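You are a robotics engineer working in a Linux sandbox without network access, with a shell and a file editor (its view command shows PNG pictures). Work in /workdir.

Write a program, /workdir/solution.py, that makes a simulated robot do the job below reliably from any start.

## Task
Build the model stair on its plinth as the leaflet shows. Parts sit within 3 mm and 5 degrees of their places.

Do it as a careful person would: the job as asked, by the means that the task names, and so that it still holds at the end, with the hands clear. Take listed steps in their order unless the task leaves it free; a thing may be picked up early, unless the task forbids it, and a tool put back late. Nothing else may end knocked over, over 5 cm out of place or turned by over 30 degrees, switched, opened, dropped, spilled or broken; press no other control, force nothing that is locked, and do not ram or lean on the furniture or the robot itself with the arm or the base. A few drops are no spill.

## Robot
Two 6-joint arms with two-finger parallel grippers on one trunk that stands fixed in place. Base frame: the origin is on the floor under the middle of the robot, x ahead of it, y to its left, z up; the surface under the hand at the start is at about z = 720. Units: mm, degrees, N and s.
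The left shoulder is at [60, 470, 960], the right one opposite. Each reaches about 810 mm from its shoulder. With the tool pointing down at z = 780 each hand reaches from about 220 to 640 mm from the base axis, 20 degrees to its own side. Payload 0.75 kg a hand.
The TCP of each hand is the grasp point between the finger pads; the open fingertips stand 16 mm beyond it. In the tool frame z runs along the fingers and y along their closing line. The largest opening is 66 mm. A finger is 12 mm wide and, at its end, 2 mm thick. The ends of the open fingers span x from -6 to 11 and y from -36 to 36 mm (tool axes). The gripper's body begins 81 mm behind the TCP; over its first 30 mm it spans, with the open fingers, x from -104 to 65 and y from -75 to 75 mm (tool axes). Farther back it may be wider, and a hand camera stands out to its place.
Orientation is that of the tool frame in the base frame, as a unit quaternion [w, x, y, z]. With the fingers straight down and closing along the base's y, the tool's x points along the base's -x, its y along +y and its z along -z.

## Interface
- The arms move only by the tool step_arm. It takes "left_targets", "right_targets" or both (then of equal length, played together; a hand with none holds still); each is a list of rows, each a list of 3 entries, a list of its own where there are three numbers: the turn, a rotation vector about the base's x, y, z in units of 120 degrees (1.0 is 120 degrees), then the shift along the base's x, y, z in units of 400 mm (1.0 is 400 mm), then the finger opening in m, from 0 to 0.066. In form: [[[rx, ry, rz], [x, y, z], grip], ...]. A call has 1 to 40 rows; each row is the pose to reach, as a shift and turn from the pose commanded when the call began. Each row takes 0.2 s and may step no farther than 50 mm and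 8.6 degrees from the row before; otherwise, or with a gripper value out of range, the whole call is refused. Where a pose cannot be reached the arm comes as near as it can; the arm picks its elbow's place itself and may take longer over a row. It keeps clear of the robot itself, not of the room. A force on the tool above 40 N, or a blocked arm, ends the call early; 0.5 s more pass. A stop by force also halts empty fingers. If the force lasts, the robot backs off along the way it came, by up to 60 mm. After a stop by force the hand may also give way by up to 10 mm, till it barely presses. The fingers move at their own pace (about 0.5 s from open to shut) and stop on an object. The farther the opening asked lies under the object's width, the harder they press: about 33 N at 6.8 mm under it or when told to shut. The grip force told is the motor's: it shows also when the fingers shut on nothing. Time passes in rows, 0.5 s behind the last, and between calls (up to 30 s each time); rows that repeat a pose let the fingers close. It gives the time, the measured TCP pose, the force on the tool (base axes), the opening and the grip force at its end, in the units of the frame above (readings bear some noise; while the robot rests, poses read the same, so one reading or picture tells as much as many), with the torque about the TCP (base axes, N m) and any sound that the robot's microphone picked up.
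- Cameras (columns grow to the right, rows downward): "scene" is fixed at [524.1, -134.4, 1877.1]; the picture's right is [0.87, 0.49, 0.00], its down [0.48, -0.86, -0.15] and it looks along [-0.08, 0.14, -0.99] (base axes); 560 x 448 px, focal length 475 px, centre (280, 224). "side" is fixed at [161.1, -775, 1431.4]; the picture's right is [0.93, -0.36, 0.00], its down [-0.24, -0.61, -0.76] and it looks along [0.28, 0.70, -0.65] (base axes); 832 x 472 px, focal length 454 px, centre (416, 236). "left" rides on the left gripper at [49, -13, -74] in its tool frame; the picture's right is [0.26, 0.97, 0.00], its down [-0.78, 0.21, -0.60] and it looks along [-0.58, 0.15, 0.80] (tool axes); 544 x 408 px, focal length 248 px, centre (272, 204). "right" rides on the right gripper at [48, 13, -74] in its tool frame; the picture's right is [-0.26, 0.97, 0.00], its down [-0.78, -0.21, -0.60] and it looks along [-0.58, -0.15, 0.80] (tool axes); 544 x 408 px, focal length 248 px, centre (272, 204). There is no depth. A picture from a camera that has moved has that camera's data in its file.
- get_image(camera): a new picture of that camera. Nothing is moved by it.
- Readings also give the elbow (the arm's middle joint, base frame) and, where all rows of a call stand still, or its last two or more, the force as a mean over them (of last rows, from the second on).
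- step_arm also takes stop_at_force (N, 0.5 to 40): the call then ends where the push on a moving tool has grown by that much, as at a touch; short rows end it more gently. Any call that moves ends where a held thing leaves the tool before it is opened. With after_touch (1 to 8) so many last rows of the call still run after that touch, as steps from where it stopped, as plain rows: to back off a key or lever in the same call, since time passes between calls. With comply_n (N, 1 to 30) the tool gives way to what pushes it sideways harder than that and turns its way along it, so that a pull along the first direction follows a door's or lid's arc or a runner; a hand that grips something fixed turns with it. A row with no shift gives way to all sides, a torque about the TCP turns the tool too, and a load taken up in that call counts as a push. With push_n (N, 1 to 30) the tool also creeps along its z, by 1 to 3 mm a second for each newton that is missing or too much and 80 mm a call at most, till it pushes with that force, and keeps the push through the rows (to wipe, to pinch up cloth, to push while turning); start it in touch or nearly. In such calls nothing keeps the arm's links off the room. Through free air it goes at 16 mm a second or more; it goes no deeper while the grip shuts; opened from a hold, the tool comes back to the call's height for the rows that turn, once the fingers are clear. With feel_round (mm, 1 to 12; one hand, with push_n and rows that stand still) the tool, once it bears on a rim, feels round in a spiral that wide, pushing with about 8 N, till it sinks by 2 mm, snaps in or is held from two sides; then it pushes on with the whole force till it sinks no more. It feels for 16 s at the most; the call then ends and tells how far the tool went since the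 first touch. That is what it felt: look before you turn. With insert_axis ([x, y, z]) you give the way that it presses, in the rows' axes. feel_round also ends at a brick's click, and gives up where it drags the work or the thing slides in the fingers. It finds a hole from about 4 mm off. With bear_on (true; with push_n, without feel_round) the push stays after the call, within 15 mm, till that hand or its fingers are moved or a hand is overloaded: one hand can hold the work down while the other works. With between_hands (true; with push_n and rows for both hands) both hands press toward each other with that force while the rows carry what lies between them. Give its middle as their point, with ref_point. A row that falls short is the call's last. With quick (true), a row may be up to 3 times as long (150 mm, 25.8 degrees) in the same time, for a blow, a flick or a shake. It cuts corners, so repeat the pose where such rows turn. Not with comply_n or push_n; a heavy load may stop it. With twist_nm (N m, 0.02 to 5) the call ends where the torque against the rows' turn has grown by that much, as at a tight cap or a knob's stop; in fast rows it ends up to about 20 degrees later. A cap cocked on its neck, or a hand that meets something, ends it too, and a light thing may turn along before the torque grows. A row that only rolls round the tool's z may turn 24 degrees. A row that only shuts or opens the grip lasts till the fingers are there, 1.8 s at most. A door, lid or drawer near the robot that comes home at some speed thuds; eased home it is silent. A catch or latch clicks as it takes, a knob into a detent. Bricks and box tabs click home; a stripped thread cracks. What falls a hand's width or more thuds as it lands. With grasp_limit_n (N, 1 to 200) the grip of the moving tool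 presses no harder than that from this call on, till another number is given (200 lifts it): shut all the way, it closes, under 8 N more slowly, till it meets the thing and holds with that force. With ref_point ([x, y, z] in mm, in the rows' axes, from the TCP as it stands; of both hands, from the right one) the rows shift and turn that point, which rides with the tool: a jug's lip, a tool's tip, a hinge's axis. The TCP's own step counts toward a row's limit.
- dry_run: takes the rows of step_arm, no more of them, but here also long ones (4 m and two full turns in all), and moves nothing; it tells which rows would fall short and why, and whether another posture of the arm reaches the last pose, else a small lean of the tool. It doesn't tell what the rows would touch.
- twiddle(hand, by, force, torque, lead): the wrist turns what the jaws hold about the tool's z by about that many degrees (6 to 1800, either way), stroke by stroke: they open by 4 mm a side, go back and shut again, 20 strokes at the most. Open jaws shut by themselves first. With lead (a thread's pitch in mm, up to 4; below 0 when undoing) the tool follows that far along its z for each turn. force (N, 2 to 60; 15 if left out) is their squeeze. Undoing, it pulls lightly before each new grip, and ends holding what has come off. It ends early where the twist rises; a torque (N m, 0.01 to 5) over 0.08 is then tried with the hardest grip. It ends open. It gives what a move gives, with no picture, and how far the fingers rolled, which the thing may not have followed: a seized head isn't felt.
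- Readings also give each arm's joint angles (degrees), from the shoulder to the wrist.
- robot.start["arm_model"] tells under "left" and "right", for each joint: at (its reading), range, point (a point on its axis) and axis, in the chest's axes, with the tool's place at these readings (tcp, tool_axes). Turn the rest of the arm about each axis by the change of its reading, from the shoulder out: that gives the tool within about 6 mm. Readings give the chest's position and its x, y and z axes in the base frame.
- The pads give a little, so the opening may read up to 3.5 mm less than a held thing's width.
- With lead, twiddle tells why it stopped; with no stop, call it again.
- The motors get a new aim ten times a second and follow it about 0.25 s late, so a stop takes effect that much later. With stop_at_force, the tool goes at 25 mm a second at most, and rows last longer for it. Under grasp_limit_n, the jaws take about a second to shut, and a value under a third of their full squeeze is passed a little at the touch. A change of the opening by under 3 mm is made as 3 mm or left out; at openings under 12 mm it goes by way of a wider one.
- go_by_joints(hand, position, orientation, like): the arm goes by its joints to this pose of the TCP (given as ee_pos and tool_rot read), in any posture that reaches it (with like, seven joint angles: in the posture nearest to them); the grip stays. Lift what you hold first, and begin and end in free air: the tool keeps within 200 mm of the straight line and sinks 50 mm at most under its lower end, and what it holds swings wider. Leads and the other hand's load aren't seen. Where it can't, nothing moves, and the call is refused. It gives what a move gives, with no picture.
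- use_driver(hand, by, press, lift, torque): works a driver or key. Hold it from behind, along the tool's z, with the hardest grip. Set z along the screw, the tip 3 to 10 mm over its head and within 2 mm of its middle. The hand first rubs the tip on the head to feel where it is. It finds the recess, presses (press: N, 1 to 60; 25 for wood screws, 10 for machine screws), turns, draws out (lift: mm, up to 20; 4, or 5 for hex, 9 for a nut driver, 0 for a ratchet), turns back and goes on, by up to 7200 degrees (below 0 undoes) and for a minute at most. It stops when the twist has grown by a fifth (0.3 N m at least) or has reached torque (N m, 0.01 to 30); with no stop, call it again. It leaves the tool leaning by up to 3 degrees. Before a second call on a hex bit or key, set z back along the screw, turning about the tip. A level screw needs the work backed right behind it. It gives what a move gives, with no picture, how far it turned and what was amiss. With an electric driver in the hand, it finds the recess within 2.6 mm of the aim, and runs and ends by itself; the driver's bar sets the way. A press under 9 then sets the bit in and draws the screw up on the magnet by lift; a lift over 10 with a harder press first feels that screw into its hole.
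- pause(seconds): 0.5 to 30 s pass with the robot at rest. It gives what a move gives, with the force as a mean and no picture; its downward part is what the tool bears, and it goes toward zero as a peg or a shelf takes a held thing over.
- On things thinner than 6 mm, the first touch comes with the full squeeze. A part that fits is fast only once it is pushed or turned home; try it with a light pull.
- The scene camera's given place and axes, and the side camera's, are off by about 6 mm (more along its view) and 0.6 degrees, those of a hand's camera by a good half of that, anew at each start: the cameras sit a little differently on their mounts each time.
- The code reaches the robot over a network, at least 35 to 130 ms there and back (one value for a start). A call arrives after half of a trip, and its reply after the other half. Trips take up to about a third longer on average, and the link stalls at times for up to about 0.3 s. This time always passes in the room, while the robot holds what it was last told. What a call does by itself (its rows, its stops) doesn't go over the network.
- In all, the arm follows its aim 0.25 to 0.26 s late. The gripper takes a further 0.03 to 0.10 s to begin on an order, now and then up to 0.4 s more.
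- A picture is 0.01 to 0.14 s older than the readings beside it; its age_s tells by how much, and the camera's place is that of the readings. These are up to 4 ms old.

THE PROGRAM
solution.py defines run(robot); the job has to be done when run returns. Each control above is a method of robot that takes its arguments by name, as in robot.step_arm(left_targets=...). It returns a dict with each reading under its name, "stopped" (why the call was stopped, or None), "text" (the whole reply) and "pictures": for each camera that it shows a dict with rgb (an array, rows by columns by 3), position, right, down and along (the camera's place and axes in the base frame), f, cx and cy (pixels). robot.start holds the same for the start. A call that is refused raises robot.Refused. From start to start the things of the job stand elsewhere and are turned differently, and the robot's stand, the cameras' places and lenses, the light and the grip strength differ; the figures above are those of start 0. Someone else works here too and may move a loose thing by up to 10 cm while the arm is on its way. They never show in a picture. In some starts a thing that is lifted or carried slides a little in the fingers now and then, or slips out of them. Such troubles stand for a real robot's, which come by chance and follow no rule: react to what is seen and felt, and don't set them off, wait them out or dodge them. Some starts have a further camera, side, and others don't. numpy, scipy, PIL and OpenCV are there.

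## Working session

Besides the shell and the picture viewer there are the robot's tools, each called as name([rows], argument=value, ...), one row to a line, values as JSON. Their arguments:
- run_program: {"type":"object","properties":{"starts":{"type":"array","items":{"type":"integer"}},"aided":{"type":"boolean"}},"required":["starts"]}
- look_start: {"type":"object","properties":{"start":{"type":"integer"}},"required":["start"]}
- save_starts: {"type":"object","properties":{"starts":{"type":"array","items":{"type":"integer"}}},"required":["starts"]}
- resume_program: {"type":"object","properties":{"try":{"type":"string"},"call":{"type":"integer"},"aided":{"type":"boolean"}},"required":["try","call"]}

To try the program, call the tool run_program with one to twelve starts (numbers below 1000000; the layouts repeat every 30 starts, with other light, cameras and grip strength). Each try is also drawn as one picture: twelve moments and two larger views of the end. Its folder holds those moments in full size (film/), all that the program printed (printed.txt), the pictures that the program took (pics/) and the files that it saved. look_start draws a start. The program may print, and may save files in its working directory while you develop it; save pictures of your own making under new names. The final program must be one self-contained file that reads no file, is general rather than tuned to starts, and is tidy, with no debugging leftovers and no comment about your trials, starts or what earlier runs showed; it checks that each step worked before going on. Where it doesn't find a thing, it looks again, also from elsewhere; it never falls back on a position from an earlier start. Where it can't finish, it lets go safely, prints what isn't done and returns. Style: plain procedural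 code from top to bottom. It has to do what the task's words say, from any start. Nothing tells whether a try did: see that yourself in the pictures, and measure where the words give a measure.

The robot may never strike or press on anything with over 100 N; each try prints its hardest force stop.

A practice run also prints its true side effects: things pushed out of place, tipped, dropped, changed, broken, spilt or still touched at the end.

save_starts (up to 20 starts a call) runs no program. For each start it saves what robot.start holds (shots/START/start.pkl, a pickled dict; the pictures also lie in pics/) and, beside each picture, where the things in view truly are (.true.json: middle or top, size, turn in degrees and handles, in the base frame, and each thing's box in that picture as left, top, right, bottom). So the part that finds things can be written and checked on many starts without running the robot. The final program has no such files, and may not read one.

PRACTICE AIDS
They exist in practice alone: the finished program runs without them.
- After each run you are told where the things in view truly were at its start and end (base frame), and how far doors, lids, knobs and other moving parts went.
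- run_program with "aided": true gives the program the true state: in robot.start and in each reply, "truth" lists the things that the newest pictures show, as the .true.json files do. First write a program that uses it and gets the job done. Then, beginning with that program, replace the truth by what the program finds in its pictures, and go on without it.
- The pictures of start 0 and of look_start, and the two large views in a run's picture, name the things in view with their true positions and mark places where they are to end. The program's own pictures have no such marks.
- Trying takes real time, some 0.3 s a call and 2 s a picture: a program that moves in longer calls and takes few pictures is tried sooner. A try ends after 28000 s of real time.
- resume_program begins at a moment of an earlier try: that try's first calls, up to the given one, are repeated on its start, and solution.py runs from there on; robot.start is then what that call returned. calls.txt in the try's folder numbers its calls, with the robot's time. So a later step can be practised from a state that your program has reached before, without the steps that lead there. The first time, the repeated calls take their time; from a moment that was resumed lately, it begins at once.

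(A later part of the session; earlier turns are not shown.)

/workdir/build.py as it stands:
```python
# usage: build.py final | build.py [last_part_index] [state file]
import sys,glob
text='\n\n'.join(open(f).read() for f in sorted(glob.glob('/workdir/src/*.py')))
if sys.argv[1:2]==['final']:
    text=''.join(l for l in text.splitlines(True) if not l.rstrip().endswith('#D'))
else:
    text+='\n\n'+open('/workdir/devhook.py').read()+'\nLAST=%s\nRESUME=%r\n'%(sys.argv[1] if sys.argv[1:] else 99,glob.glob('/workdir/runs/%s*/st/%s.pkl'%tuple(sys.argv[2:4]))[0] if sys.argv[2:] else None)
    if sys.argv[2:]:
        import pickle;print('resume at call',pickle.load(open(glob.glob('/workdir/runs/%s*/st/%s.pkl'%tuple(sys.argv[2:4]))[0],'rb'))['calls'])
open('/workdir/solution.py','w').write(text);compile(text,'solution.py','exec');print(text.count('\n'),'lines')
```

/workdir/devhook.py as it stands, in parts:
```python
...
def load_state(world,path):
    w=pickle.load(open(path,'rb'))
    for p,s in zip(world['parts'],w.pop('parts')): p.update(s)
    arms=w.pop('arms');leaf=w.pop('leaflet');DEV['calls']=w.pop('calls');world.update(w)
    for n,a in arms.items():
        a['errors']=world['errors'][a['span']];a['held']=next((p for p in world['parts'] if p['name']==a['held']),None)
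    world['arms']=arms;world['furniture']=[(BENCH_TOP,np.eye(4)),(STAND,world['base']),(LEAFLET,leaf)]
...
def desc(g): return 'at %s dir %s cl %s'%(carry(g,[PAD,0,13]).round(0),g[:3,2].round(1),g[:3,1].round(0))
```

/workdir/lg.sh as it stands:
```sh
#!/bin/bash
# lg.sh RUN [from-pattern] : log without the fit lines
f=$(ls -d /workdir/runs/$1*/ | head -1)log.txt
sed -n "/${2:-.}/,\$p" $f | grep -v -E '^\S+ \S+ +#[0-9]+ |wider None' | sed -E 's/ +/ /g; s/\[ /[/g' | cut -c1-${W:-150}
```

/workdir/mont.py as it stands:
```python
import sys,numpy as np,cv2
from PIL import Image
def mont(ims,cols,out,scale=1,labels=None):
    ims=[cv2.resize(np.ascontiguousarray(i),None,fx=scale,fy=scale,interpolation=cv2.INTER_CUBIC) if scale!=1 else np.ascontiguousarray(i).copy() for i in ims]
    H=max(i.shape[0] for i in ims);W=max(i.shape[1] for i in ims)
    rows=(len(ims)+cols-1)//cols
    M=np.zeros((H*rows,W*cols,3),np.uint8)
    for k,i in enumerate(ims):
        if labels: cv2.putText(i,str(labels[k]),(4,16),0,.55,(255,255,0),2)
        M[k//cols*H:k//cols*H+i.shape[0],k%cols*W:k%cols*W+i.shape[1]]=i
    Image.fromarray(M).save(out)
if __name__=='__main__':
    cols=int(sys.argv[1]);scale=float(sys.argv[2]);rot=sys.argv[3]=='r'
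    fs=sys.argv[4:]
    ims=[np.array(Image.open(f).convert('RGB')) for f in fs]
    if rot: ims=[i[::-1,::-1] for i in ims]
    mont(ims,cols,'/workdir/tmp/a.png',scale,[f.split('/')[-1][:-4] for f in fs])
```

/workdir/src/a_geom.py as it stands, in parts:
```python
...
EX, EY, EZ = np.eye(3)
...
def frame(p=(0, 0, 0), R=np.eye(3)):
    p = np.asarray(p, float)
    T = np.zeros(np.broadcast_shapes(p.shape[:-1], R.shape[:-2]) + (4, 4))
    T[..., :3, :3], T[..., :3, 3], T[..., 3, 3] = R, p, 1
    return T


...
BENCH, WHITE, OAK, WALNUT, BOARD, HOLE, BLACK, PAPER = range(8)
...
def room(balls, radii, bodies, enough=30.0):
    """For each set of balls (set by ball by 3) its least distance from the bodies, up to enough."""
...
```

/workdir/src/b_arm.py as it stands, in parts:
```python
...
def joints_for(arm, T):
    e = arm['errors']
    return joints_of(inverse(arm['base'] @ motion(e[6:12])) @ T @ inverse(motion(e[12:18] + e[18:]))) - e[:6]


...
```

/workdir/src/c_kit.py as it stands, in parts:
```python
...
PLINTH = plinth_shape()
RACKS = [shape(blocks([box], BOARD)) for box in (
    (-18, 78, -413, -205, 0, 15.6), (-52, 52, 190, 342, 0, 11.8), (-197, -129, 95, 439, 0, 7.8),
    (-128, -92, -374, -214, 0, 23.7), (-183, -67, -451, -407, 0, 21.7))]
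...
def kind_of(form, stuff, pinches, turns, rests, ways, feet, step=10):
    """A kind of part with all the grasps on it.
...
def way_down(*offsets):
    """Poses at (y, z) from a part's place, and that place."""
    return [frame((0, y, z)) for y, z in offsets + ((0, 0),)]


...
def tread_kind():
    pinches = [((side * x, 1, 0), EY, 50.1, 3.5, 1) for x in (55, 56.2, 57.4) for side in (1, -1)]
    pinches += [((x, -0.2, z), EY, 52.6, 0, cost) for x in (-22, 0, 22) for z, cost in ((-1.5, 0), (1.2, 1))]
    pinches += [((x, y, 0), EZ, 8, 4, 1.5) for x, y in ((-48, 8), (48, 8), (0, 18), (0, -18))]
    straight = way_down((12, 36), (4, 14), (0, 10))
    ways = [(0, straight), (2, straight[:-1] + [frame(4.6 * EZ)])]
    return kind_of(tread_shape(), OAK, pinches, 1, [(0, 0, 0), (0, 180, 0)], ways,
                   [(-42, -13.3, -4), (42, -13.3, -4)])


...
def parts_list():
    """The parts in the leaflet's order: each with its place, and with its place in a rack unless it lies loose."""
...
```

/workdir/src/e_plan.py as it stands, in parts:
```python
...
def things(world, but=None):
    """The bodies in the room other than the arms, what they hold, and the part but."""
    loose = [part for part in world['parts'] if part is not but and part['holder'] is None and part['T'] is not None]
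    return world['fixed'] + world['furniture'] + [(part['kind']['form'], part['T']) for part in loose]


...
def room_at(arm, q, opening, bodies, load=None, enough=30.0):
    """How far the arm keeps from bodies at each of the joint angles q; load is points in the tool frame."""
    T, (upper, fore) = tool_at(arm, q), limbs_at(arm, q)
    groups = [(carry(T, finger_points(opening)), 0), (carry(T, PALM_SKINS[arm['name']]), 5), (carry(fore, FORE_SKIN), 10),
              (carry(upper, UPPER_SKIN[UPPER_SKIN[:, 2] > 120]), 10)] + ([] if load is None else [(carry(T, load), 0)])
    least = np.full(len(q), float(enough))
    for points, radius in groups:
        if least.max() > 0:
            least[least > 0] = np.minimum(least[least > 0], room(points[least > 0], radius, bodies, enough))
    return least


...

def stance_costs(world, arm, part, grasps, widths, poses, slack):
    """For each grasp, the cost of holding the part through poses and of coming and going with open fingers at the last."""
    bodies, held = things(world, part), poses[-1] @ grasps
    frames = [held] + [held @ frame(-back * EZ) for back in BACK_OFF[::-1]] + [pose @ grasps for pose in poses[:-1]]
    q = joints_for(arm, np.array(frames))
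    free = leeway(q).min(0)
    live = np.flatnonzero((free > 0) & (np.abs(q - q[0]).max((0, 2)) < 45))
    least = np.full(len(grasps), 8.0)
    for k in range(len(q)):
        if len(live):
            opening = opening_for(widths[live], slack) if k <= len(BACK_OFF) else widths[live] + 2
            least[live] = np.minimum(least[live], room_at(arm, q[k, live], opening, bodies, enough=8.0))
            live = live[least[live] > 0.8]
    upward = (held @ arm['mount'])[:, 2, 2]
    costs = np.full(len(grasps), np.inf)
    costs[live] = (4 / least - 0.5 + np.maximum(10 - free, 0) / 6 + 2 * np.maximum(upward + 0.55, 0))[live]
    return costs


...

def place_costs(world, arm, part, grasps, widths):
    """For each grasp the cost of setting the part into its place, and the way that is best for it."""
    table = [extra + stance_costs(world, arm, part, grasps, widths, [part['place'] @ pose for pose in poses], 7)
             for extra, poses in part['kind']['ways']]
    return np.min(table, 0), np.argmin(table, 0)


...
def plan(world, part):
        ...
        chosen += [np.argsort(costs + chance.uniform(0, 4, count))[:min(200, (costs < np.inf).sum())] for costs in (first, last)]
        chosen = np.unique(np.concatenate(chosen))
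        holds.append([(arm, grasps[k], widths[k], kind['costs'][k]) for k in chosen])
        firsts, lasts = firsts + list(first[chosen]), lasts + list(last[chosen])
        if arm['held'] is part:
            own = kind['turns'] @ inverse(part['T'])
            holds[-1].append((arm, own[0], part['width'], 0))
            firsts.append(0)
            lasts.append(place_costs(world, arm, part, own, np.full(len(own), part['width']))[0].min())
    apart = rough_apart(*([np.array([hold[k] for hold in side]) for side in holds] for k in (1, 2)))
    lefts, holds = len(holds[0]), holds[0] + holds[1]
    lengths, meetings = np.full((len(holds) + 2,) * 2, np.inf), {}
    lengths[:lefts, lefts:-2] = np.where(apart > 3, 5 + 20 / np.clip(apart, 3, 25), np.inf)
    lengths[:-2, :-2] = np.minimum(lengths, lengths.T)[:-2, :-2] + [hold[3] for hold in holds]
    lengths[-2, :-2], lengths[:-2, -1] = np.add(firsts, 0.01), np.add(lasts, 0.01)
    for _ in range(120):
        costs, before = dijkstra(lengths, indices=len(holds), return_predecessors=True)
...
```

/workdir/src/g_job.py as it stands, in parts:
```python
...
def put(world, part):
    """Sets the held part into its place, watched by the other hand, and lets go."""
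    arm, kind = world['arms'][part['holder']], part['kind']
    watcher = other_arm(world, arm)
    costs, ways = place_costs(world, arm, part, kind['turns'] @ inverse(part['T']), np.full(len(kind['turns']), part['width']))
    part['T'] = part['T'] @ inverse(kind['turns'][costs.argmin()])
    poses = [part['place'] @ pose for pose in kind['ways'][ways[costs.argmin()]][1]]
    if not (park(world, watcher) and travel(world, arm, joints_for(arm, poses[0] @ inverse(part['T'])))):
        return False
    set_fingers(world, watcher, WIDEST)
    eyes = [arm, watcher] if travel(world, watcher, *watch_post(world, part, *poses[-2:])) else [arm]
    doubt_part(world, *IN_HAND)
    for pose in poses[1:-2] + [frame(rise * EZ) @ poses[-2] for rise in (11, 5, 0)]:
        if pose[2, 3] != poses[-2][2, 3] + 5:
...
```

```bash
cd /workdir && ./lg.sh 021 | grep -v -E "travel|wider|posts|seen"
```

```text
[246 0|1] STATE tread 1 call 246
[249 503|4] inspect tread 1 [0.58 0.58 0.32 0.32 0.05]
[249 503|5] PLAN tread 1 15.81 left at [57. 1. -0.] dir [-0. 0. -1.] cl [0. 1. 0.] -> right at [23. -0. -4.] dir [-0.2 0. 1. ] cl [0. 1. 0.] -> left a
[253 518|8] steer left 1 [0.24 0.29 -0.46 0.01 0. 0.03] 1.5
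[255 520|9] steer left 1 [-0.39 0.42 -0.04 -0.11 0.2 0.03] 1.5
[256 521|9] steer left 1 [-0.1 0. 0.85 -0.06 -0.02 0.1 ] 1.2
[257 523|10] closed 49.3 for 50.1 tool moved [0.11 -0.42 0.96 -0.06 -0.14 -0.25]
[259 525|11] in hand 0.74 [0.37 -0.24 0.86 -0.24 -0.01 0.37] 49.3
[259 525|12] PLAN tread 1 14.78 left at [58. 1. 0.] dir [-0. -0. -1.] cl [-0. 1. -0.] -> right at [23. -0. -4.] dir [-0.2 0. 1. ] cl [0. 1. 0.] -> lef
[265 547|20] steer right 2 [0.05 -0.27 -0.79 -0.08 0.16 -0.14] 1.5
[267 549|21] steer right 1 [-0.21 0.17 0.81 0.03 0.14 -0.01] 1.5
[270 554|23] steer right 2 [1.12 0.14 0.25 -0.1 -0.08 0.26] 1.2
[271 556|23] closed 52.0 for 52.6 tool moved [1. 0.25 0.35 -0.01 -0.42 0.09]
[274 560|25] in hand 0.66 [0.53 0.04 -0.18 0.12 -0.06 0.06] 52.0
[276 570|29] PLAN tread 1 8.98 right at [22. -0. -4.] dir [-0.2 0. 1. ] cl [0. 1. -0.] -> left at [-57. 1. -0.] dir [0.3 0. -0.9] cl [0. 1. 0.]
[281 585|34] steer left 1 [0.07 1.05 -0.98 0.1 0.09 0.04] 1.5
[283 587|35] steer left 1 [0.6 0.34 1.07 -0.1 -0.35 -0. ] 1.5
[285 590|36] steer left 2 [0.92 -0.18 0.3 -0.11 -0.23 0.35] 1.2
[286 592|37] closed 49.3 for 50.1 tool moved [0.82 -0.17 0.79 -0.24 -0.15 0.23]
[289 596|39] in hand 0.73 [-1.86 -0.33 0.66 0.29 -0.37 -0.48] 49.3
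[290 604|42] PLAN tread 1 0.42 left at [-59. 1. -0.] dir [0.3 0. -0.9] cl [0. 1. 0.]
[293 614|46] at [1.4 11.28 36.12 -0.11 -0.21 0.72]
[295 617|48] at [-0.71 6.61 14.48 0.23 0.25 0.51]
[296 619|48] at [-0.39 0.94 20. 0.3 -0.04 -0.14]
[298 621|50] at [0.47 0.6 14.37 0.13 -0.03 -0.01]
[299 623|50] at [0.04 1.23 8.85 0.23 0.04 0.02]
[301 625|52] lower 8.83 -> 3.83 off [0.59 -0.34 3.25 -0.05 -0.77 0.04] aside [0. 0.]
[303 627|53] lower 3.83 -> -0.32 off [0.71 -0.18 -0.41 -0.27 -0.04 0.33] aside [0. 0.]
[307 633|55] PUT tread 1 0.78 [0.05 0.04 0.07 -0.24 0.05 0.14]
[307 633|55] STATE tread 2 call 307
[309 637|58] inspect tread 2 [0.55 0.28 0.28 0.08 0.03]
[309 637|59] PLAN tread 2 15.69 left at [-55. 1. -0.] dir [-0.2 0. -1. ] cl [0. 1. 0.] -> right at [23. -0. -4.] dir [-0.2 0. 1. ] cl [0. 1. 0.] -> le
[313 648|61] steer left 1 [-0.05 0.77 0.53 0.15 0. -0.12] 1.5
[315 650|62] steer left 1 [0.95 -0.45 0.06 -0.15 0.12 -0.15] 1.5
[317 654|63] steer left 2 [0.72 -0.09 -0.22 -0.16 -0.21 -0.21] 1.2
[318 655|63] closed 49.4 for 50.1 tool moved [0.16 0.05 -0.21 0.07 0.02 -0.11]
[320 657|65] in hand 0.71 [0.18 -0.29 0.54 0.12 -0.39 -0.74] 49.4
[320 657|65] PLAN tread 2 14.59 left at [-55. 1. 0.] dir [-0.2 0. -1. ] cl [0. 1. -0.] -> right at [23. -0. -4.] dir [-0.2 0. 1. ] cl [0. 1. 0.] -> le
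[327 681|74] steer right 2 [0.91 0.24 -0.56 -0.03 0.07 -0.3 ] 1.5
[329 683|75] steer right 1 [0.85 -0.87 -0.24 -0.1 0.16 -0.1 ] 1.5
[332 688|77] steer right 2 [-0.47 0.65 0.35 0.08 0.08 -0.06] 1.2
[333 690|77] closed 52.0 for 52.6 tool moved [-0.47 0.55 0.25 0.08 0.08 -0.06]
[336 694|80] in hand 0.81 [-0.54 0.11 -0.28 0.06 0.02 0.05] 52.0
[338 704|84] PLAN tread 2 8.79 right at [23. -0. -4.] dir [-0.2 0. 1. ] cl [0. 1. -0.] -> left at [-57. 1. -0.] dir [0.9 0. -0.5] cl [-0. -1. -0.]
[343 716|88] steer left 1 [0.33 0.7 -0.21 -0.12 0.12 0.05] 1.5
[346 720|90] steer left 2 [0.06 0.18 0.86 -0.02 0.13 0.02] 1.5
[348 723|91] steer left 2 [0.83 0.04 -0.76 0.18 -0.02 0.2 ] 1.2
[349 724|91] closed 49.3 for 50.1 tool moved [0.94 -0.17 -0.27 0.18 -0.03 0.2 ]
[352 728|93] in hand 0.63 [-0.41 -0.04 1.3 0.47 0.06 -0.02] 49.3
[353 736|96] PLAN tread 2 0.56 left at [-58. 1. 1.] dir [0.9 -0. -0.5] cl [-0. -1. 0.]
[358 755|104] at [0.4 11.53 29.96 -0.95 4.21 -0.12]
[361 758|106] at [1.16 4.95 14.57 -0.08 0.02 0.18]
[362 761|106] at [0.42 0.42 20.88 0.04 -0.18 0.01]
[365 763|108] at [0.24 0.12 16.88 -0.17 -0.22 0.04]
[366 765|109] at [-0.38 0.26 9.26 0.39 -0.13 -0.1 ]
[369 767|111] lower 9.26 -> 1.42 off [-0.32 0.84 1.32 0.07 0.15 -0.01] aside [0. 0.]
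[372 770|113] lower 1.42 -> -0.08 off [0.21 0.03 -0.23 -0.21 -0.13 0.01] aside [0. 0.]
[377 776|116] PUT tread 2 0.74 [0.08 -0.01 -0.05 -0.24 -0.05 -0.04]
[378 784|117] STATE tread 3 call 378
[381 796|122] inspect tread 3 [0.46 0.22 0.05 0.05 0.05]
[381 796|123] PLAN tread 3 9.91 left at [57. 1. -0.] dir [-0. 0. -1.] cl [0. 1. 0.] -> right at [-57. 1. -0.] dir [0.9 0. -0.5] cl [-0. -1. -0.]
[385 808|125] steer left 1 [-0.61 0.87 0.6 -0.01 0.07 -0.06] 1.5
[387 810|126] steer left 1 [-0.76 0.35 -0.09 0.02 0.31 0.03] 1.5
[388 812|126] steer left 1 [-0.23 0.17 0.62 0.06 0.1 -0.02] 1.2
[389 813|127] closed 49.3 for 50.1 tool moved [0.85 -0.47 0.53 -0.08 -0.12 0.22]
[391 816|128] in hand 0.71 [1.1 -0.25 0.35 -0.21 0.09 0.58] 49.3
[391 816|129] PLAN tread 3 8.84 left at [59. 1. -0.] dir [0. -0. -1.] cl [-0. 1. -0.] -> right at [-57. 1. -0.] dir [0.9 0. -0.5] cl [-0. -1. -0.]
[396 831|134] steer right 1 [0.33 -0.58 0.21 0.06 0.19 -0.04] 1.5
[398 833|135] steer right 1 [-0.1 -0.25 -0.18 0.14 0.23 0. ] 1.5
[400 836|136] steer right 2 [0.14 -0.34 -0.04 -0.05 -0.19 0.23] 1.2
[401 838|136] closed 49.3 for 50.1 tool moved [0.24 -0.35 0.06 0.04 -0.24 0.13]
[404 842|138] in hand 0.78 [-0.3 0.21 -0.37 -0.01 0.03 0.05] 49.3
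[405 848|140] PLAN tread 3 1.37 right at [-56. 1. -0.] dir [0.9 0. -0.5] cl [0. -1. 0.]
[411 868|149] at [0.67 14.07 39.74 1.71 0.28 0.22]
[414 872|151] at [-0.43 4.93 14.28 -0.5 -0.08 0.07]
[415 875|152] at [-0.2 0.15 20.2 -0.17 -0.1 0.01]
[418 876|153] at [-0.33 -0.34 12.62 -0.22 -0.04 0.09]
[419 879|154] at [-0.77 0.22 11.51 -0.05 0.01 0.31]
[422 881|156] lower 11.53 -> 5.66 off [1.3 0.32 5.62 0.28 -0.14 -0.18] aside [0. 0.]
[425 884|159] lower 5.66 -> 0.57 off [0.88 -0.06 0.43 0.13 -0.23 -0.05] aside [0. 0.]
[430 890|161] PUT tread 3 0.72 [0.46 0.11 0.17 0.74 -0.22 -0.05]
[431 895|162] STATE tread 4 call 431
[433 901|166] inspect tread 4 [0.57 0.57 0.34 0.08 0.07]
[433 901|166] PLAN tread 4 14.61 left at [57. 1. -0.] dir [-0. 0. -1.] cl [-0. -1. 0.] -> right at [-57. 1. -0.] dir [0.8 0. -0.6] cl [-0. -1. -0.]
[440 924|171] steer left 2 [0.34 0.2 0.13 -0.05 -0.17 -0.13] 1.5
[442 926|172] steer left 1 [-0.23 -0.29 -0.67 0.09 0.14 -0.31] 1.5
[443 927|173] steer left 1 [0.44 0.07 0.31 -0.07 -0.17 0.08] 1.2
[444 929|173] closed 49.3 for 50.1 tool moved [0.62 -0.22 0.4 -0.18 -0.17 -0.03]
[446 931|174] in hand 0.74 [-1.82 0.1 -0.14 0.12 4.69 0.16] 49.3
[446 931|175] PLAN tread 4 13.61 left at [59. 1. -1.] dir [-0.1 -0. -1. ] cl [0. -1. 0.] -> right at [-57. 1. -0.] dir [0.8 0. -0.6] cl [-0. -1. -0.]
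[451 946|180] steer right 1 [0.06 0.6 -0.43 -0.14 0.11 0.03] 1.5
[453 948|181] steer right 1 [0.31 -0.29 -0.15 -0.01 0.34 -0.12] 1.5
[456 953|183] steer right 2 [-0.89 -0.46 0.08 -0.01 0.11 0.08] 1.2
[457 954|183] closed 49.3 for 50.1 tool moved [-0.99 -0.55 0.18 -0.09 0.19 0.1 ]
[460 958|185] in hand 0.8 [-0.16 0.26 0.2 -0.69 0.03 0.2 ] 49.3
[461 964|187] PLAN tread 4 19.41 right at [-57. 1. -0.] dir [0.8 0. -0.6] cl [0. -1. -0.] -> left at [25. -0. -0.] dir [-0.9 0. -0.3] cl [0. 1. 0.] ->
[468 980|192] steer left 2 [-0.01 0.28 -0.02 0.04 -0.14 -0.1 ] 1.5
[470 982|193] steer left 1 [-0.18 -1.32 0.54 0.08 -0.12 0.12] 1.5
[472 985|195] steer left 2 [-0.23 -0.08 -0.59 -0.08 0.05 0.21] 1.2
[473 987|195] closed 52.0 for 52.6 tool moved [-0.43 0.02 -0.48 -0.08 0.05 0.21]
[476 991|197] in hand 0.77 [0.75 -0.13 0.49 -0.52 0.17 0.01] 52.0
[477 998|199] PLAN tread 4 13.61 left at [26. -0. -1.] dir [-0.9 -0. -0.3] cl [-0. 1. -0.] -> right at [-57. 1. -0.] dir [0.8 0. -0.6] cl [-0. -1. -0.
[483 1012|204] steer right 2 [0.33 -0.49 0.12 -0.17 0.09 -0.12] 1.5
[485 1014|206] steer right 1 [0.41 0.75 0.24 0.3 0.03 -0.07] 1.5
[487 1018|207] steer right 2 [0.38 0.23 -0.31 0.1 -0.11 -0.03] 1.2
[488 1019|207] closed 49.3 for 50.1 tool moved [0.48 0.52 0.19 0.15 -0.2 -0.07]
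[491 1023|209] in hand 0.79 [-0.97 0.32 -0.53 -0.23 -0.3 -0.11] 49.3
[492 1029|211] PLAN tread 4 19.41 right at [-56. 1. 0.] dir [0.8 0. -0.6] cl [0. -1. -0.] -> left at [25. -0. -0.] dir [-0.9 0. -0.3] cl [0. 1. 0.] ->
[498 1043|218] steer left 2 [-0.63 -0.83 -0.96 0.03 -0.05 -0.17] 1.5
[500 1045|219] steer left 1 [1.18 0.04 0.06 -0.16 -0.15 0.15] 1.5
[501 1047|219] steer left 1 [-0.96 -0.36 0.26 0.14 -0.15 0.08] 1.2
[502 1048|220] closed 52.0 for 52.6 tool moved [-1.07 -0.17 0.37 0.12 -0.08 0.15]
[505 1052|222] in hand 0.75 [0.43 -0.13 0.04 0.02 0.24 -0.21] 52.0
[506 1060|225] PLAN tread 4 13.61 left at [25. -0. -1.] dir [-0.9 0. -0.3] cl [0. 1. -0.] -> right at [-57. 1. -0.] dir [0.8 0. -0.6] cl [-0. -1. -0.]
[511 1072|230] steer right 1 [-0.89 -0.37 -0.28 -0.28 -0.07 0.01] 1.5
[513 1074|231] steer right 1 [0.33 -0.04 -0.95 0.13 0.36 0.05] 1.5
[516 1079|232] steer right 2 [0.31 0.52 -0.44 0.28 0.09 -0.09] 1.2
[517 1081|233] closed 49.3 for 50.1 tool moved [0.31 0.51 -0.44 0.26 -0.12 -0.02]
[520 1085|234] in hand 0.81 [-0.12 0.33 -0.64 -0.35 -0.4 -0.04] 49.3
[521 1091|236] FINISHED ['tread 4', 'short post', 'tall post', 'spindle 1', 'spindle 2', 'spindle 3', 'spindle 4', 'handrail', 'lower cap', 'upper cap
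```

View /workdir/runs/021_start0/film.png

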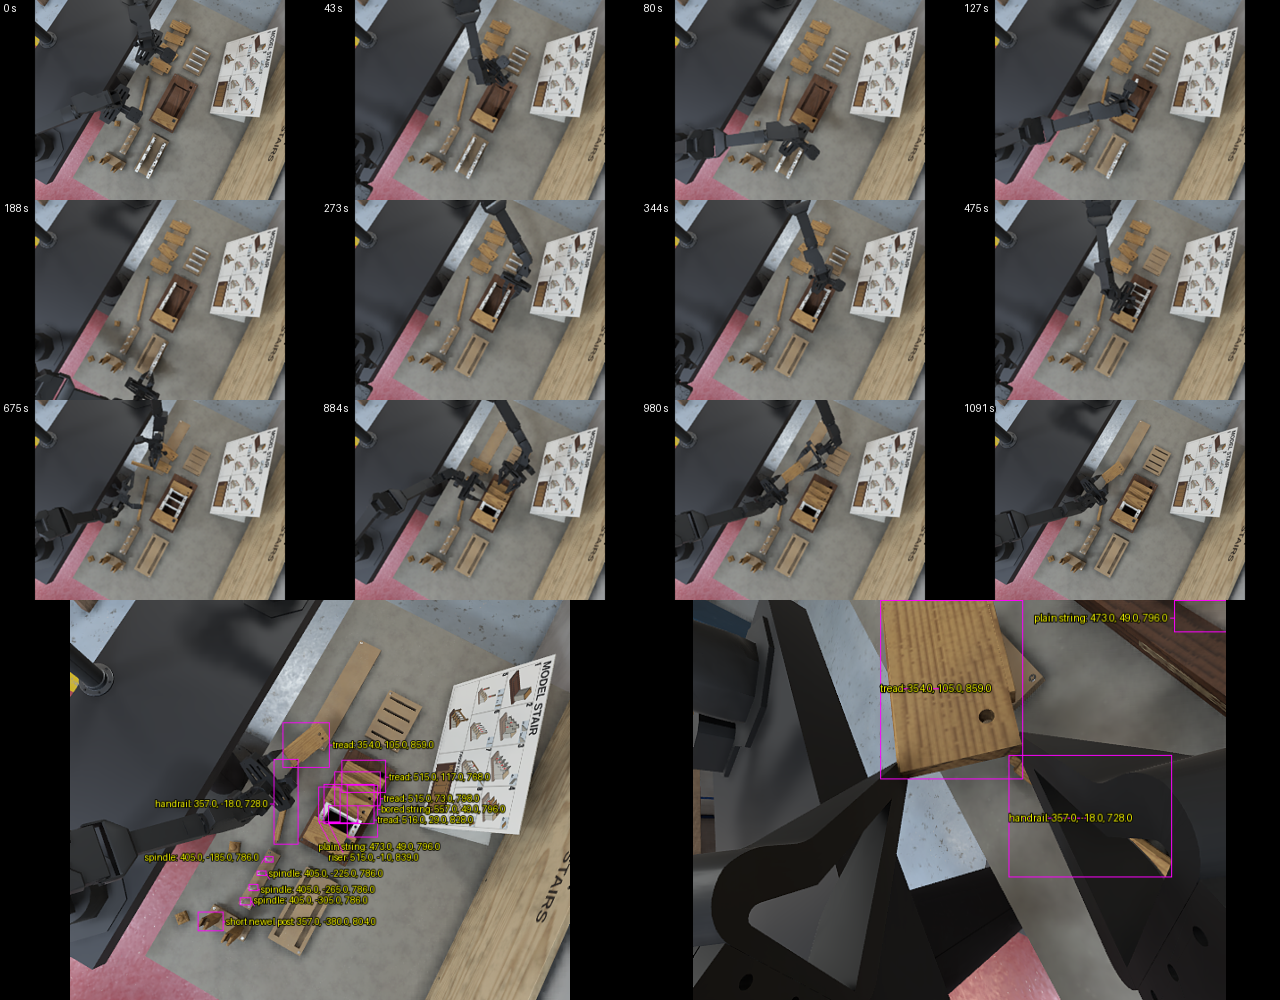

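```bash
cd /workdir && cat > tmp/t4.py <<'E'
from dev import *
world=dict(parts=parts_list(),fixed=[(f,np.eye(4)) for f in [PLINTH]+RACKS])
load_state(world,glob.glob('/workdir/runs/021*/st/tread_4.pkl')[0])
part=world['parts'][9];kind=part['kind']
board=kind['form']
pinches = [((side * x, 1, z), EY, 50.1, 3.5, 1) for x in (53,55, 56.2, 57.4) for side in (1, -1) for z in (0,2)]
pinches += [((x, -0.2, z), EY, 52.6, 0, cost) for x in (-22, 0, 22) for z, cost in ((-1.5, 0), (1.2, 1))]
pinches += [((x, y, 0), EZ, 8, 3, 1.5) for x, y in ((-54, 8), (-54,-5),(54, 8), (0, 21), (-25,21))]
straight = way_down((12, 36), (4, 14), (0, 10))
for top in (0,4.6,6):
    k=kind_of(board,OAK,pinches,1,[(0,0,0)],[(0,straight[:-1]+[frame(top*EZ)])],kind['feet'])
    part['kind']=k
    for arm in world['arms'].values():
        c=place_costs(world,arm,part,k['grasps'],k['widths'])[0]
        print(top,arm['name'],(c<99).sum())
        for i in np.argsort(c)[:6]:
            if c[i]<99: print('    %.2f'%c[i],desc(k['grasps'][i]))
E
OMP_NUM_THREADS=1 python3 - <<'E'
import sys;sys.path.insert(0,'/workdir');exec(open('/workdir/tmp/t4.py').read())
E
```

```text
0 left 0
0 right 0
4.6 left 8
    1.52 at [-57.   1.   2.] dir [ 0.6  0.  -0.8] cl [-0. -1. -0.]
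    2.21 at [-57.   1.   2.] dir [ 0.5  0.  -0.9] cl [-0. -1. -0.]
    2.21 at [-56.   1.   2.] dir [ 0.5  0.  -0.9] cl [-0. -1. -0.]
    2.27 at [-57.   1.   2.] dir [ 0.5  0.  -0.9] cl [0. 1. 0.]
    2.82 at [-57.   1.   2.] dir [ 0.3  0.  -0.9] cl [0. 1. 0.]
    2.90 at [-56.   1.   2.] dir [ 0.3  0.  -0.9] cl [0. 1. 0.]
4.6 right 8
    1.52 at [-57.   1.   2.] dir [ 0.6  0.  -0.8] cl [-0. -1. -0.]
    2.21 at [-57.   1.   2.] dir [ 0.5  0.  -0.9] cl [-0. -1. -0.]
    2.21 at [-56.   1.   2.] dir [ 0.5  0.  -0.9] cl [-0. -1. -0.]
    2.28 at [-57.   1.   2.] dir [ 0.5  0.  -0.9] cl [0. 1. 0.]
    2.78 at [-57.   1.   2.] dir [ 0.3  0.  -0.9] cl [0. 1. 0.]
    2.80 at [-56.   1.   2.] dir [ 0.3  0.  -0.9] cl [0. 1. 0.]
6 left 18
    0.89 at [-57.   1.   2.] dir [ 0.5  0.  -0.9] cl [-0. -1. -0.]
    1.20 at [-57.   1.   2.] dir [ 0.3  0.  -0.9] cl [0. 1. 0.]
    1.42 at [-56.   1.   2.] dir [ 0.3  0.  -0.9] cl [-0. -1. -0.]
    1.42 at [-57.   1.   2.] dir [ 0.3  0.  -0.9] cl [-0. -1. -0.]
    1.52 at [-57.   1.   2.] dir [ 0.6  0.  -0.8] cl [-0. -1. -0.]
    1.75 at [-56.   1.   2.] dir [ 0.5  0.  -0.9] cl [-0. -1. -0.]
6 right 19
    0.89 at [-57.   1.   2.] dir [ 0.5  0.  -0.9] cl [-0. -1. -0.]
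    1.16 at [-57.   1.   2.] dir [ 0.3  0.  -0.9] cl [0. 1. 0.]
    1.42 at [-57.   1.   2.] dir [ 0.3  0.  -0.9] cl [-0. -1. -0.]
    1.42 at [-56.   1.   2.] dir [ 0.3  0.  -0.9] cl [-0. -1. -0.]
    1.52 at [-57.   1.   2.] dir [ 0.6  0.  -0.8] cl [-0. -1. -0.]
    1.75 at [-56.   1.   2.] dir [ 0.5  0.  -0.9] cl [-0. -1. -0.]
```

```bash
cd /workdir && cat > tmp/t4.py <<'E'
from dev import *
world=dict(parts=parts_list(),fixed=[(f,np.eye(4)) for f in [PLINTH]+RACKS])
load_state(world,glob.glob('/workdir/runs/021*/st/tread_4.pkl')[0])
part=world['parts'][9];kind=part['kind']
board=kind['form']
pinches = [((x, y, 0), EZ, 8, 3, 1.5) for x, y in ((-54, 8),)]
straight = way_down((12, 36), (4, 14), (0, 10))
k=kind_of(board,OAK,pinches,1,[(0,0,0)],[(0,straight)],kind['feet'])
for arm in world['arms'].values():
    q=joints_for(arm,part['place']@k['grasps'])
    r=room_at(arm,q,15,things(world,part))
    for g,qq,rr in zip(k['grasps'],q,r):
        if g[0,2]>0.7: print(arm['name'],desc(g),qq.round(0),rr.round(1))
print([(a['axis'],a['range']) for a in pickle.load(open(glob.glob('/workdir/shots/*/start.pkl')[0],'rb'))['arm_model']['left']['joints']] if 0 else pickle.load(open(glob.glob('/workdir/shots/*/start.pkl')[0],'rb'))['arm_model']['left'])
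E
OMP_NUM_THREADS=1 python3 - <<'E'
import sys;sys.path.insert(0,'/workdir');exec(open('/workdir/tmp/t4.py').read())
E
```

```text
left at [-54.   8.   0.] dir [1. 0. 0.] cl [0. 0. 1.] [-67.  60.  72. 102.  74. -45.] 1.9
left at [-54.   8.   0.] dir [1. 0. 0.] cl [ 0.  0. -1.] [-67.  59.  74. 103.  74. 134.] 1.9
left at [-54.   8.   0.] dir [1.  0.2 0. ] cl [0. 0. 1.] [-69.  66.  57.  93.  81. -35.] 1.1
left at [-54.   8.   0.] dir [1.  0.2 0. ] cl [-0.  0. -1.] [-68.  65.  60.  94.  81. 144.] 1.1
left at [-54.   8.   0.] dir [0.9 0.3 0. ] cl [0. 0. 1.] [-69.  78.  33.  87.  90. -22.] 0.4
left at [-54.   8.   0.] dir [0.9 0.3 0. ] cl [-0.  0. -1.] [-69.  75.  39.  88.  90. 155.] 0.3
left at [-54.   8.   0.] dir [0.9 0.5 0. ] cl [0. 0. 1.] [-69.  88.  12.  86.  99. -10.] 8.2
left at [-54.   8.   0.] dir [0.9 0.5 0. ] cl [-0.  0. -1.] [-69.  88.  12.  86.  99. 170.] 6.7
left at [-54.   8.   0.] dir [0.8 0.6 0. ] cl [0. 0. 1.] [-68.  87.  12.  84. 108. -10.] 14.3
left at [-54.   8.   0.] dir [0.8 0.6 0. ] cl [-0.  0. -1.] [-68.  87.  12.  84. 108. 170.] 13.0
left at [-54.   8.   0.] dir [ 0.8 -0.6  0. ] cl [0. 0. 1.] [-54.  48. 102. 160.  61. -82.] -0.7
left at [-54.   8.   0.] dir [ 0.8 -0.6  0. ] cl [ 0.  0. -1.] [-53.  48. 102. 161.  61.  97.] -0.6
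left at [-54.   8.   0.] dir [ 0.9 -0.5  0. ] cl [0. 0. 1.] [-59.  49.  98. 143.  62. -73.] -0.2
left at [-54.   8.   0.] dir [ 0.9 -0.5  0. ] cl [ 0.  0. -1.] [-58.  49.  99. 144.  62. 106.] -0.1
left at [-54.   8.   0.] dir [ 0.9 -0.3  0. ] cl [0. 0. 1.] [-63.  52.  92. 127.  64. -64.] 0.3
left at [-54.   8.   0.] dir [ 0.9 -0.3  0. ] cl [ 0.  0. -1.] [-62.  51.  93. 128.  65. 115.] 0.4
left at [-54.   8.   0.] dir [ 1.  -0.2  0. ] cl [0. 0. 1.] [-66.  55.  83. 113.  68. -54.] 1.1
left at [-54.   8.   0.] dir [ 1.  -0.2  0. ] cl [ 0.  0. -1.] [-65.  54.  85. 114.  69. 125.] 1.1
right at [-54.   8.   0.] dir [1. 0. 0.] cl [0. 0. 1.] [  67.   58.   77. -106.   75. -134.] 1.9
right at [-54.   8.   0.] dir [1. 0. 0.] cl [ 0.  0. -1.] [  68.   59.   75. -106.   75.   45.] 1.9
right at [-54.   8.   0.] dir [1.  0.2 0. ] cl [0. 0. 1.] [  65.   54.   87. -118.   70. -125.] 1.1
right at [-54.   8.   0.] dir [1.  0.2 0. ] cl [-0.  0. -1.] [  66.   54.   86. -118.   70.   55.] 1.1
right at [-54.   8.   0.] dir [0.9 0.3 0. ] cl [0. 0. 1.] [  62.   50.   95. -132.   66. -115.] 0.4
right at [-54.   8.   0.] dir [0.9 0.3 0. ] cl [-0.  0. -1.] [  63.   51.   94. -132.   66.   64.] 0.3
right at [-54.   8.   0.] dir [0.9 0.5 0. ] cl [0. 0. 1.] [  58.   48.  100. -148.   64. -106.] -0.2
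right at [-54.   8.   0.] dir [0.9 0.5 0. ] cl [-0.  0. -1.] [  59.   49.  100. -147.   64.   73.] -0.2
right at [-54.   8.   0.] dir [0.8 0.6 0. ] cl [0. 0. 1.] [  53.   47.  104. -165.   63.  -98.] -0.6
right at [-54.   8.   0.] dir [0.8 0.6 0. ] cl [-0.  0. -1.] [  54.   47.  103. -164.   63.   82.] -0.7
right at [-54.   8.   0.] dir [ 0.8 -0.6  0. ] cl [0. 0. 1.] [  68.   88.   11.  -87.  109. -171.] 8.6
right at [-54.   8.   0.] dir [ 0.8 -0.6  0. ] cl [ 0.  0. -1.] [ 68.  88.  11. -87. 109.   9.] 10.5
right at [-54.   8.   0.] dir [ 0.9 -0.5  0. ] cl [0. 0. 1.] [  69.   88.   11.  -88.  100. -171.] 3.7
right at [-54.   8.   0.] dir [ 0.9 -0.5  0. ] cl [ 0.  0. -1.] [ 69.  88.  11. -88. 100.   9.] 5.5
right at [-54.   8.   0.] dir [ 0.9 -0.3  0. ] cl [0. 0. 1.] [  69.   72.   44.  -90.   90. -154.] 0.3
right at [-54.   8.   0.] dir [ 0.9 -0.3  0. ] cl [ 0.  0. -1.] [ 69.  74.  41. -90.  90.  24.] 0.4
right at [-54.   8.   0.] dir [ 1.  -0.2  0. ] cl [0. 0. 1.] [  69.   64.   63.  -97.   82. -143.] 1.1
right at [-54.   8.   0.] dir [ 1.  -0.2  0. ] cl [ 0.  0. -1.] [ 69.  65.  61. -97.  82.  36.] 1.1
{'at': [54.01, 25.99, 0.0, 65.91, -0.07, 89.12, 53.68], 'range': [[-175.0, 175.0], [-104.0, 70.0], [0.0, 0.0], [2.0, 178.0], [-175.0, 175.0], [-105.0, 126.0], [-175.0, 175.0]], 'point': [[60.0, 470.0, -48.1], [60.0, 470.0, 0.0], [60.0, 470.0, 0.0], [168.7, 320.3, 243.6], [286.1, 158.6, 237.0], [344.9, 77.7, 233.7], [343.9, 79.3, 128.9]], 'axis': [[0.0, 0.0, -1.0], [0.8092, 0.5876, 0.0], [0.0, 0.0, 0.0], [0.8092, 0.5876, 0.0], [-0.5873, 0.8087, 0.033], [0.8092, 0.5875, 0.0012], [0.0094, -0.015, 0.9998]], 'slides': [False, False, False, False, False, False, False], 'tcp': [343.1, 80.7, 34.0], 'tool_axes': [[-1.0, 0.0049, 0.0087], [0.0051, 0.9999, 0.0149], [-0.0086, 0.015,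 -0.9999]]}
```

```bash
cd /workdir && python3 - <<'E'
import re
p='src/e_plan.py';s=open(p).read()
s=s.replace("""    least = np.full(len(q), float(enough))
    for points, radius in groups:
        if least.max() > 0:
            least[least > 0] = np.minimum(least[least > 0], room(points[least > 0], radius, bodies, enough))
    return least""","""    least = np.full(len(q), float(enough))
    for points, radius in groups:
        live = least > -3
        if live.any():
            least[live] = np.minimum(least[live], room(points[live], radius, bodies, enough))
    return least""")
s=s.replace('''def stance_costs(world, arm, part, grasps, widths, poses, slack):
    """For each grasp, the cost of holding the part through poses and of coming and going with open fingers at the last."""''','''def stance_costs(world, arm, part, grasps, widths, poses, slack, leniency=0):
    """For each grasp, the cost of holding the part through poses and of coming and going with open fingers at the last.

    With leniency the fingers may come that much nearer to things than they should."""''')
s=s.replace("live = np.flatnonzero((free > 0) & (np.abs","live = np.flatnonzero((free > -leniency) & (np.abs")
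s=s.replace("live = live[least[live] > 0.8]","live = live[least[live] > 0.8 - leniency]")
s=s.replace("""    costs[live] = (4 / least - 0.5 + np.maximum(10 - free, 0) / 6 + 2 * np.maximum(upward + 0.55, 0))[live]""",
"""    tight = 4 / np.maximum(least, 1) + 3 * np.maximum(1 - least, 0) - 0.5
    costs[live] = (tight + np.maximum(10 - free, 0) / 6 + 2 * np.maximum(upward + 0.55, 0))[live]""")
s=s.replace('''def place_costs(world, arm, part, grasps, widths):''','''def place_costs(world, arm, part, grasps, widths, leniency=0):''')
s=s.replace("for pose in poses], 7)\n","for pose in poses], 7, leniency)\n")
s=s.replace("lasts.append(place_costs(world, arm, part, own, np.full(len(own), part['width']))[0].min())","lasts.append(place_costs(world, arm, part, own, np.full(len(own), part['width']), 2)[0].min())")
open(p,'w').write(s)
p='src/g_job.py';s=open(p).read()
s=s.replace("np.full(len(kind['turns']), part['width']))\n","np.full(len(kind['turns']), part['width']), 2)\n")
open(p,'w').write(s)
p='src/c_kit.py';s=open(p).read()
s=s.replace("pinches = [((side * x, 1, 0), EY, 50.1, 3.5, 1) for x in (55, 56.2, 57.4) for side in (1, -1)]","pinches = [((side * x, 1, z), EY, 50.1, 3.5, 1 + z / 2) for x, z in ((55, 0), (56.2, 0), (57.4, 0), (55.5, 2), (57, 2))\n               for side in (1, -1)]")
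s=s.replace("ways = [(0, straight), (2, straight[:-1] + [frame(4.6 * EZ)])]","ways = [(0, straight)] + [(drop / 2, straight[:-1] + [frame(drop * EZ)]) for drop in (4.6, 6)]")
open(p,'w').write(s)
E
python3 build.py 15 021 tread_4
```

```text
resume at call 431
1648 lines
```

resume_program(try="021_start0", call=431)

```text
start 0: the program ran to its end; ended at 1089 s after 72 calls; force stops 0; side effects: stair tread0 on the floor; picture: runs/022_start0/film.png
truly, at the start (base frame, mm): plain string middle [515.0, -260.0, 790.0], turned -90.0 degrees; bored string middle [575.0, -260.0, 790.0], turned -90.0 degrees; riser middle [515.0, 372.0, 739.0], turned -90.0 degrees; tread middle [340.0, 444.0, 732.0], turned -86.0 degrees; spindle middle [405.0, -185.0, 786.0], turned -90.0 degrees; riser middle [515.0, 334.0, 739.0], turned -90.0 degrees; tread middle [345.0, 366.0, 732.0], turned -84.0 degrees; spindle middle [405.0, -225.0, 786.0], turned -90.0 degrees; riser middle [515.0, 296.0, 739.0], turned -90.0 degrees; tread middle [350.0, 278.0, 732.0], turned -103.0 degrees; spindle middle [405.0, -265.0, 786.0], turned -90.0 degrees; riser middle [515.0, 258.0, 739.0], turned -90.0 degrees; tread middle [352.0, 190.0, 732.0], turned -90.0 degrees; spindle middle [405.0, -305.0, 786.0], turned -90.0 degrees; handrail middle [357.0, -18.0, 728.0], turned -74.0 degrees; short newel post middle [357.0, -380.0, 804.0], turned -90.0 degrees
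truly, at the end (base frame, mm): plain string middle [473.0, 49.0, 796.0], turned -90.0 degrees; bored string middle [557.0, 49.0, 796.0], turned -90.0 degrees; riser middle [515.0, -1.0, 839.0], turned -90.0 degrees; tread middle [84.0, -274.0, 4.0], turned 111.0 degrees; spindle middle [405.0, -185.0, 786.0], turned -90.0 degrees; riser middle [515.0, 43.0, 809.0], turned -90.0 degrees; tread middle [515.0, 117.0, 768.0], turned -90.0 degrees; spindle middle [405.0, -225.0, 786.0], turned -90.0 degrees; riser middle [515.0, 86.0, 779.0], turned -90.0 degrees; tread middle [515.0, 30.0, 828.0], turned -90.0 degrees; spindle middle [405.0, -265.0, 786.0], turned -90.0 degrees; riser middle [515.0, 131.0, 749.0], turned -90.0 degrees; tread middle [481.0, 181.0, 754.0], turned 25.0 degrees; spindle middle [405.0, -305.0, 786.0], turned -90.0 degrees; handrail middle [357.0, -18.0, 728.0], turned -74.0 degrees; short newel post middle [357.0, -380.0, 804.0], turned -90.0 degrees
Not done: tread 4
```

```bash
cd /workdir && W=200 ./lg.sh 022 | grep -v -E "travel|posts|seen|steer"; tail -30 runs/022*/calls.txt | cut -c1-200
```

```text
[431 0|1] STATE tread 4 call 431
[433 904|5] inspect tread 4 [0.57 0.55 0.37 0.1 0.09]
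[433 904|5] wider tread 4 0.62 0.62 [-0. -0.01 0.06 0.24 -0.02 0.05]
[433 904|6] PLAN tread 4 10.92 left at [-23. -0. 4.] dir [0.5 0. -0.9] cl [0. 1. 0.]
[444 934|14] closed 52.0 for 52.6 tool moved [0.59 -1.29 -0.03 -0.36 -0.08 -0.06]
[446 937|15] wider tread 4 0.67 0.67 [1.52 -0.19 0.36 -0.74 -0.42 0.32]
[446 937|15] in hand 0.67 [-0.82 -0.2 0.05 0.45 -0.25 -0.57] 52.0
[446 937|16] PLAN tread 4 9.61 left at [-24. 0. 3.] dir [0.5 0. -0.9] cl [0. 1. 0.]
[447 941|17] STOPPED left stopped in row 9 (left hand): the held thing left the tool; the commanded pose is now the measured one [0.6, -1.4, -0.8] 0.0
[448 942|18] aim set left [-56.96 25.67 97.06 56.87 77.33 -98.21] [0.01 0.26 0.02 -0.12 -0.08 0.16]
[448 942|18] PLAN tread 4 9.61 left at [-24. 0. 3.] dir [0.5 0. -0.9] cl [0. 1. 0.]
[452 950|22] wider tread 4 0.05 0.06 [1.19 -0.33 -1.38 0.19 -0.5 -0.86]
[452 950|22] at [0.09 10.94 44.03 -0.39 -0.36 -0.2 ]
[455 954|24] wider tread 4 0.07 0.09 [-0.48 -0.18 -0.21 0.01 1.23 0.04]
[455 954|24] at [1.39 4.6 16.85 -0.04 -0.35 0.18]
[456 958|25] at [-0.01 -0.55 16.08 0.23 0.18 0.21]
[459 960|27] wider tread 4 0.05 0.2 [1.38 -0.43 -6.05 -0.69 16.27 -0.74]
[459 960|27] at [-0.17 0. 14. -0.14 0.09 -0.12]
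[460 963|27] at [0.46 1.22 10.26 0.24 0.05 0.14]
[463 965|29] wider tread 4 0.15 0.17 [1.22 0.28 -2.49 -0.89 4.06 0.59]
[463 965|29] lower 4.24 -> -6.24 off [-1.6 -2.07 -6.29 -0.1 0.04 -0.14] aside [0. 0.]
[468 972|33] wider tread 4 0.05 0.05 [1.88 -0.65 0.66 0.22 0.37 -0.31]
[468 972|33] PUT tread 4 0.05 [0. 0. 0. 0. 0. 0.]
[471 983|36] inspect tread 4 []
[474 994|39] inspect tread 4 []
[478 1008|47] inspect tread 4 [0.38 0.35 0.29 0.28 0.26 0.26 0.2 0.16 0.1 0.08]
[478 1008|47] wider tread 4 0.51 0.51 [-0.05 0.15 0.65 -1.45 0.33 0.1 ]
[478 1008|48] PLAN tread 4 12.78 left at [0. -0. -4.] dir [0. 0. 1.] cl [0. -1. 0.] -> right at [-57. 1. -0.] dir [0.6 0. -0.8] cl [-0. -1. -0.]
[481 1019|51] wider tread 4 0.21 0.21 [-0.68 -0.1 -0.15 -0.26 -0.26 0.37]
[485 1030|56] inspect tread 4 [0.23 0.18 0.11 0.07 0.02]
[488 1043|60] inspect tread 4 [0.1 0.06 0.05 0.04 0.02]
[492 1058|68] inspect tread 4 [0.4 0.4 0.38 0.33 0.31 0.3 0.28 0.24 0.24 0.24]
[492 1058|68] wider tread 4 0.42 0.45 [-0.44 0.68 1.4 0.05 0.77 -0.18]
[492 1058|69] PLAN tread 4 12.73 left at [22. -0. -4.] dir [0. 0. 1.] cl [0. 1. 0.] -> right at [-57. 1. -0.] dir [0.6 0. -0.8] cl [-0. -1. -0.]
[495 1070|73] wider tread 4 0.22 0.29 [0.74 -2.65 0.01 -0.41 -0.56 3. ]
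[499 1079|77] inspect tread 4 [0.27 0.11 0.06 0.06 0.04]
[499 1079|77] wider tread 4 0.32 0.26 [-0.5 -0.29 0.55 0.05 -0.3 -0.27]
[499 1079|78] PLAN tread 4 8.88 left at [-57. 1. 2.] dir [0.3 0. -0.9] cl [0. 1. 0.]
[502 1086|80] wider tread 4 0.07 0.25 [0.86 0.73 0.75 0.54 0. -7.88]
[503 1089|81] FINISHED ['tread 4', 'short post', 'tall post', 'spindle 1', 'spindle 2', 'spindle 3', 'spindle 4', 'handrail', 'lower cap', 'upper cap']
474 993.9 s get_image
475 999.5 s step_arm
476 999.7 s get_image
477 1008.5 s step_arm
478 1008.7 s get_image
479 1014.1 s step_arm
480 1018.7 s step_arm
481 1018.8 s get_image
482 1021.9 s step_arm
483 1023.2 s step_arm
484 1029.9 s step_arm
485 1030.1 s get_image
486 1036.0 s step_arm
487 1043.2 s step_arm
488 1043.4 s get_image
489 1051.8 s step_arm
490 1052.0 s get_image
491 1058.5 s step_arm
492 1058.6 s get_image
493 1063.7 s step_arm
494 1070.4 s step_arm
495 1070.6 s get_image
496 1074.0 s step_arm
497 1075.2 s step_arm
498 1078.6 s step_arm
499 1078.8 s get_image
500 1083.0 s step_arm
501 1085.7 s step_arm
502 1085.8 s get_image
503 1088.9 s step_arm
```

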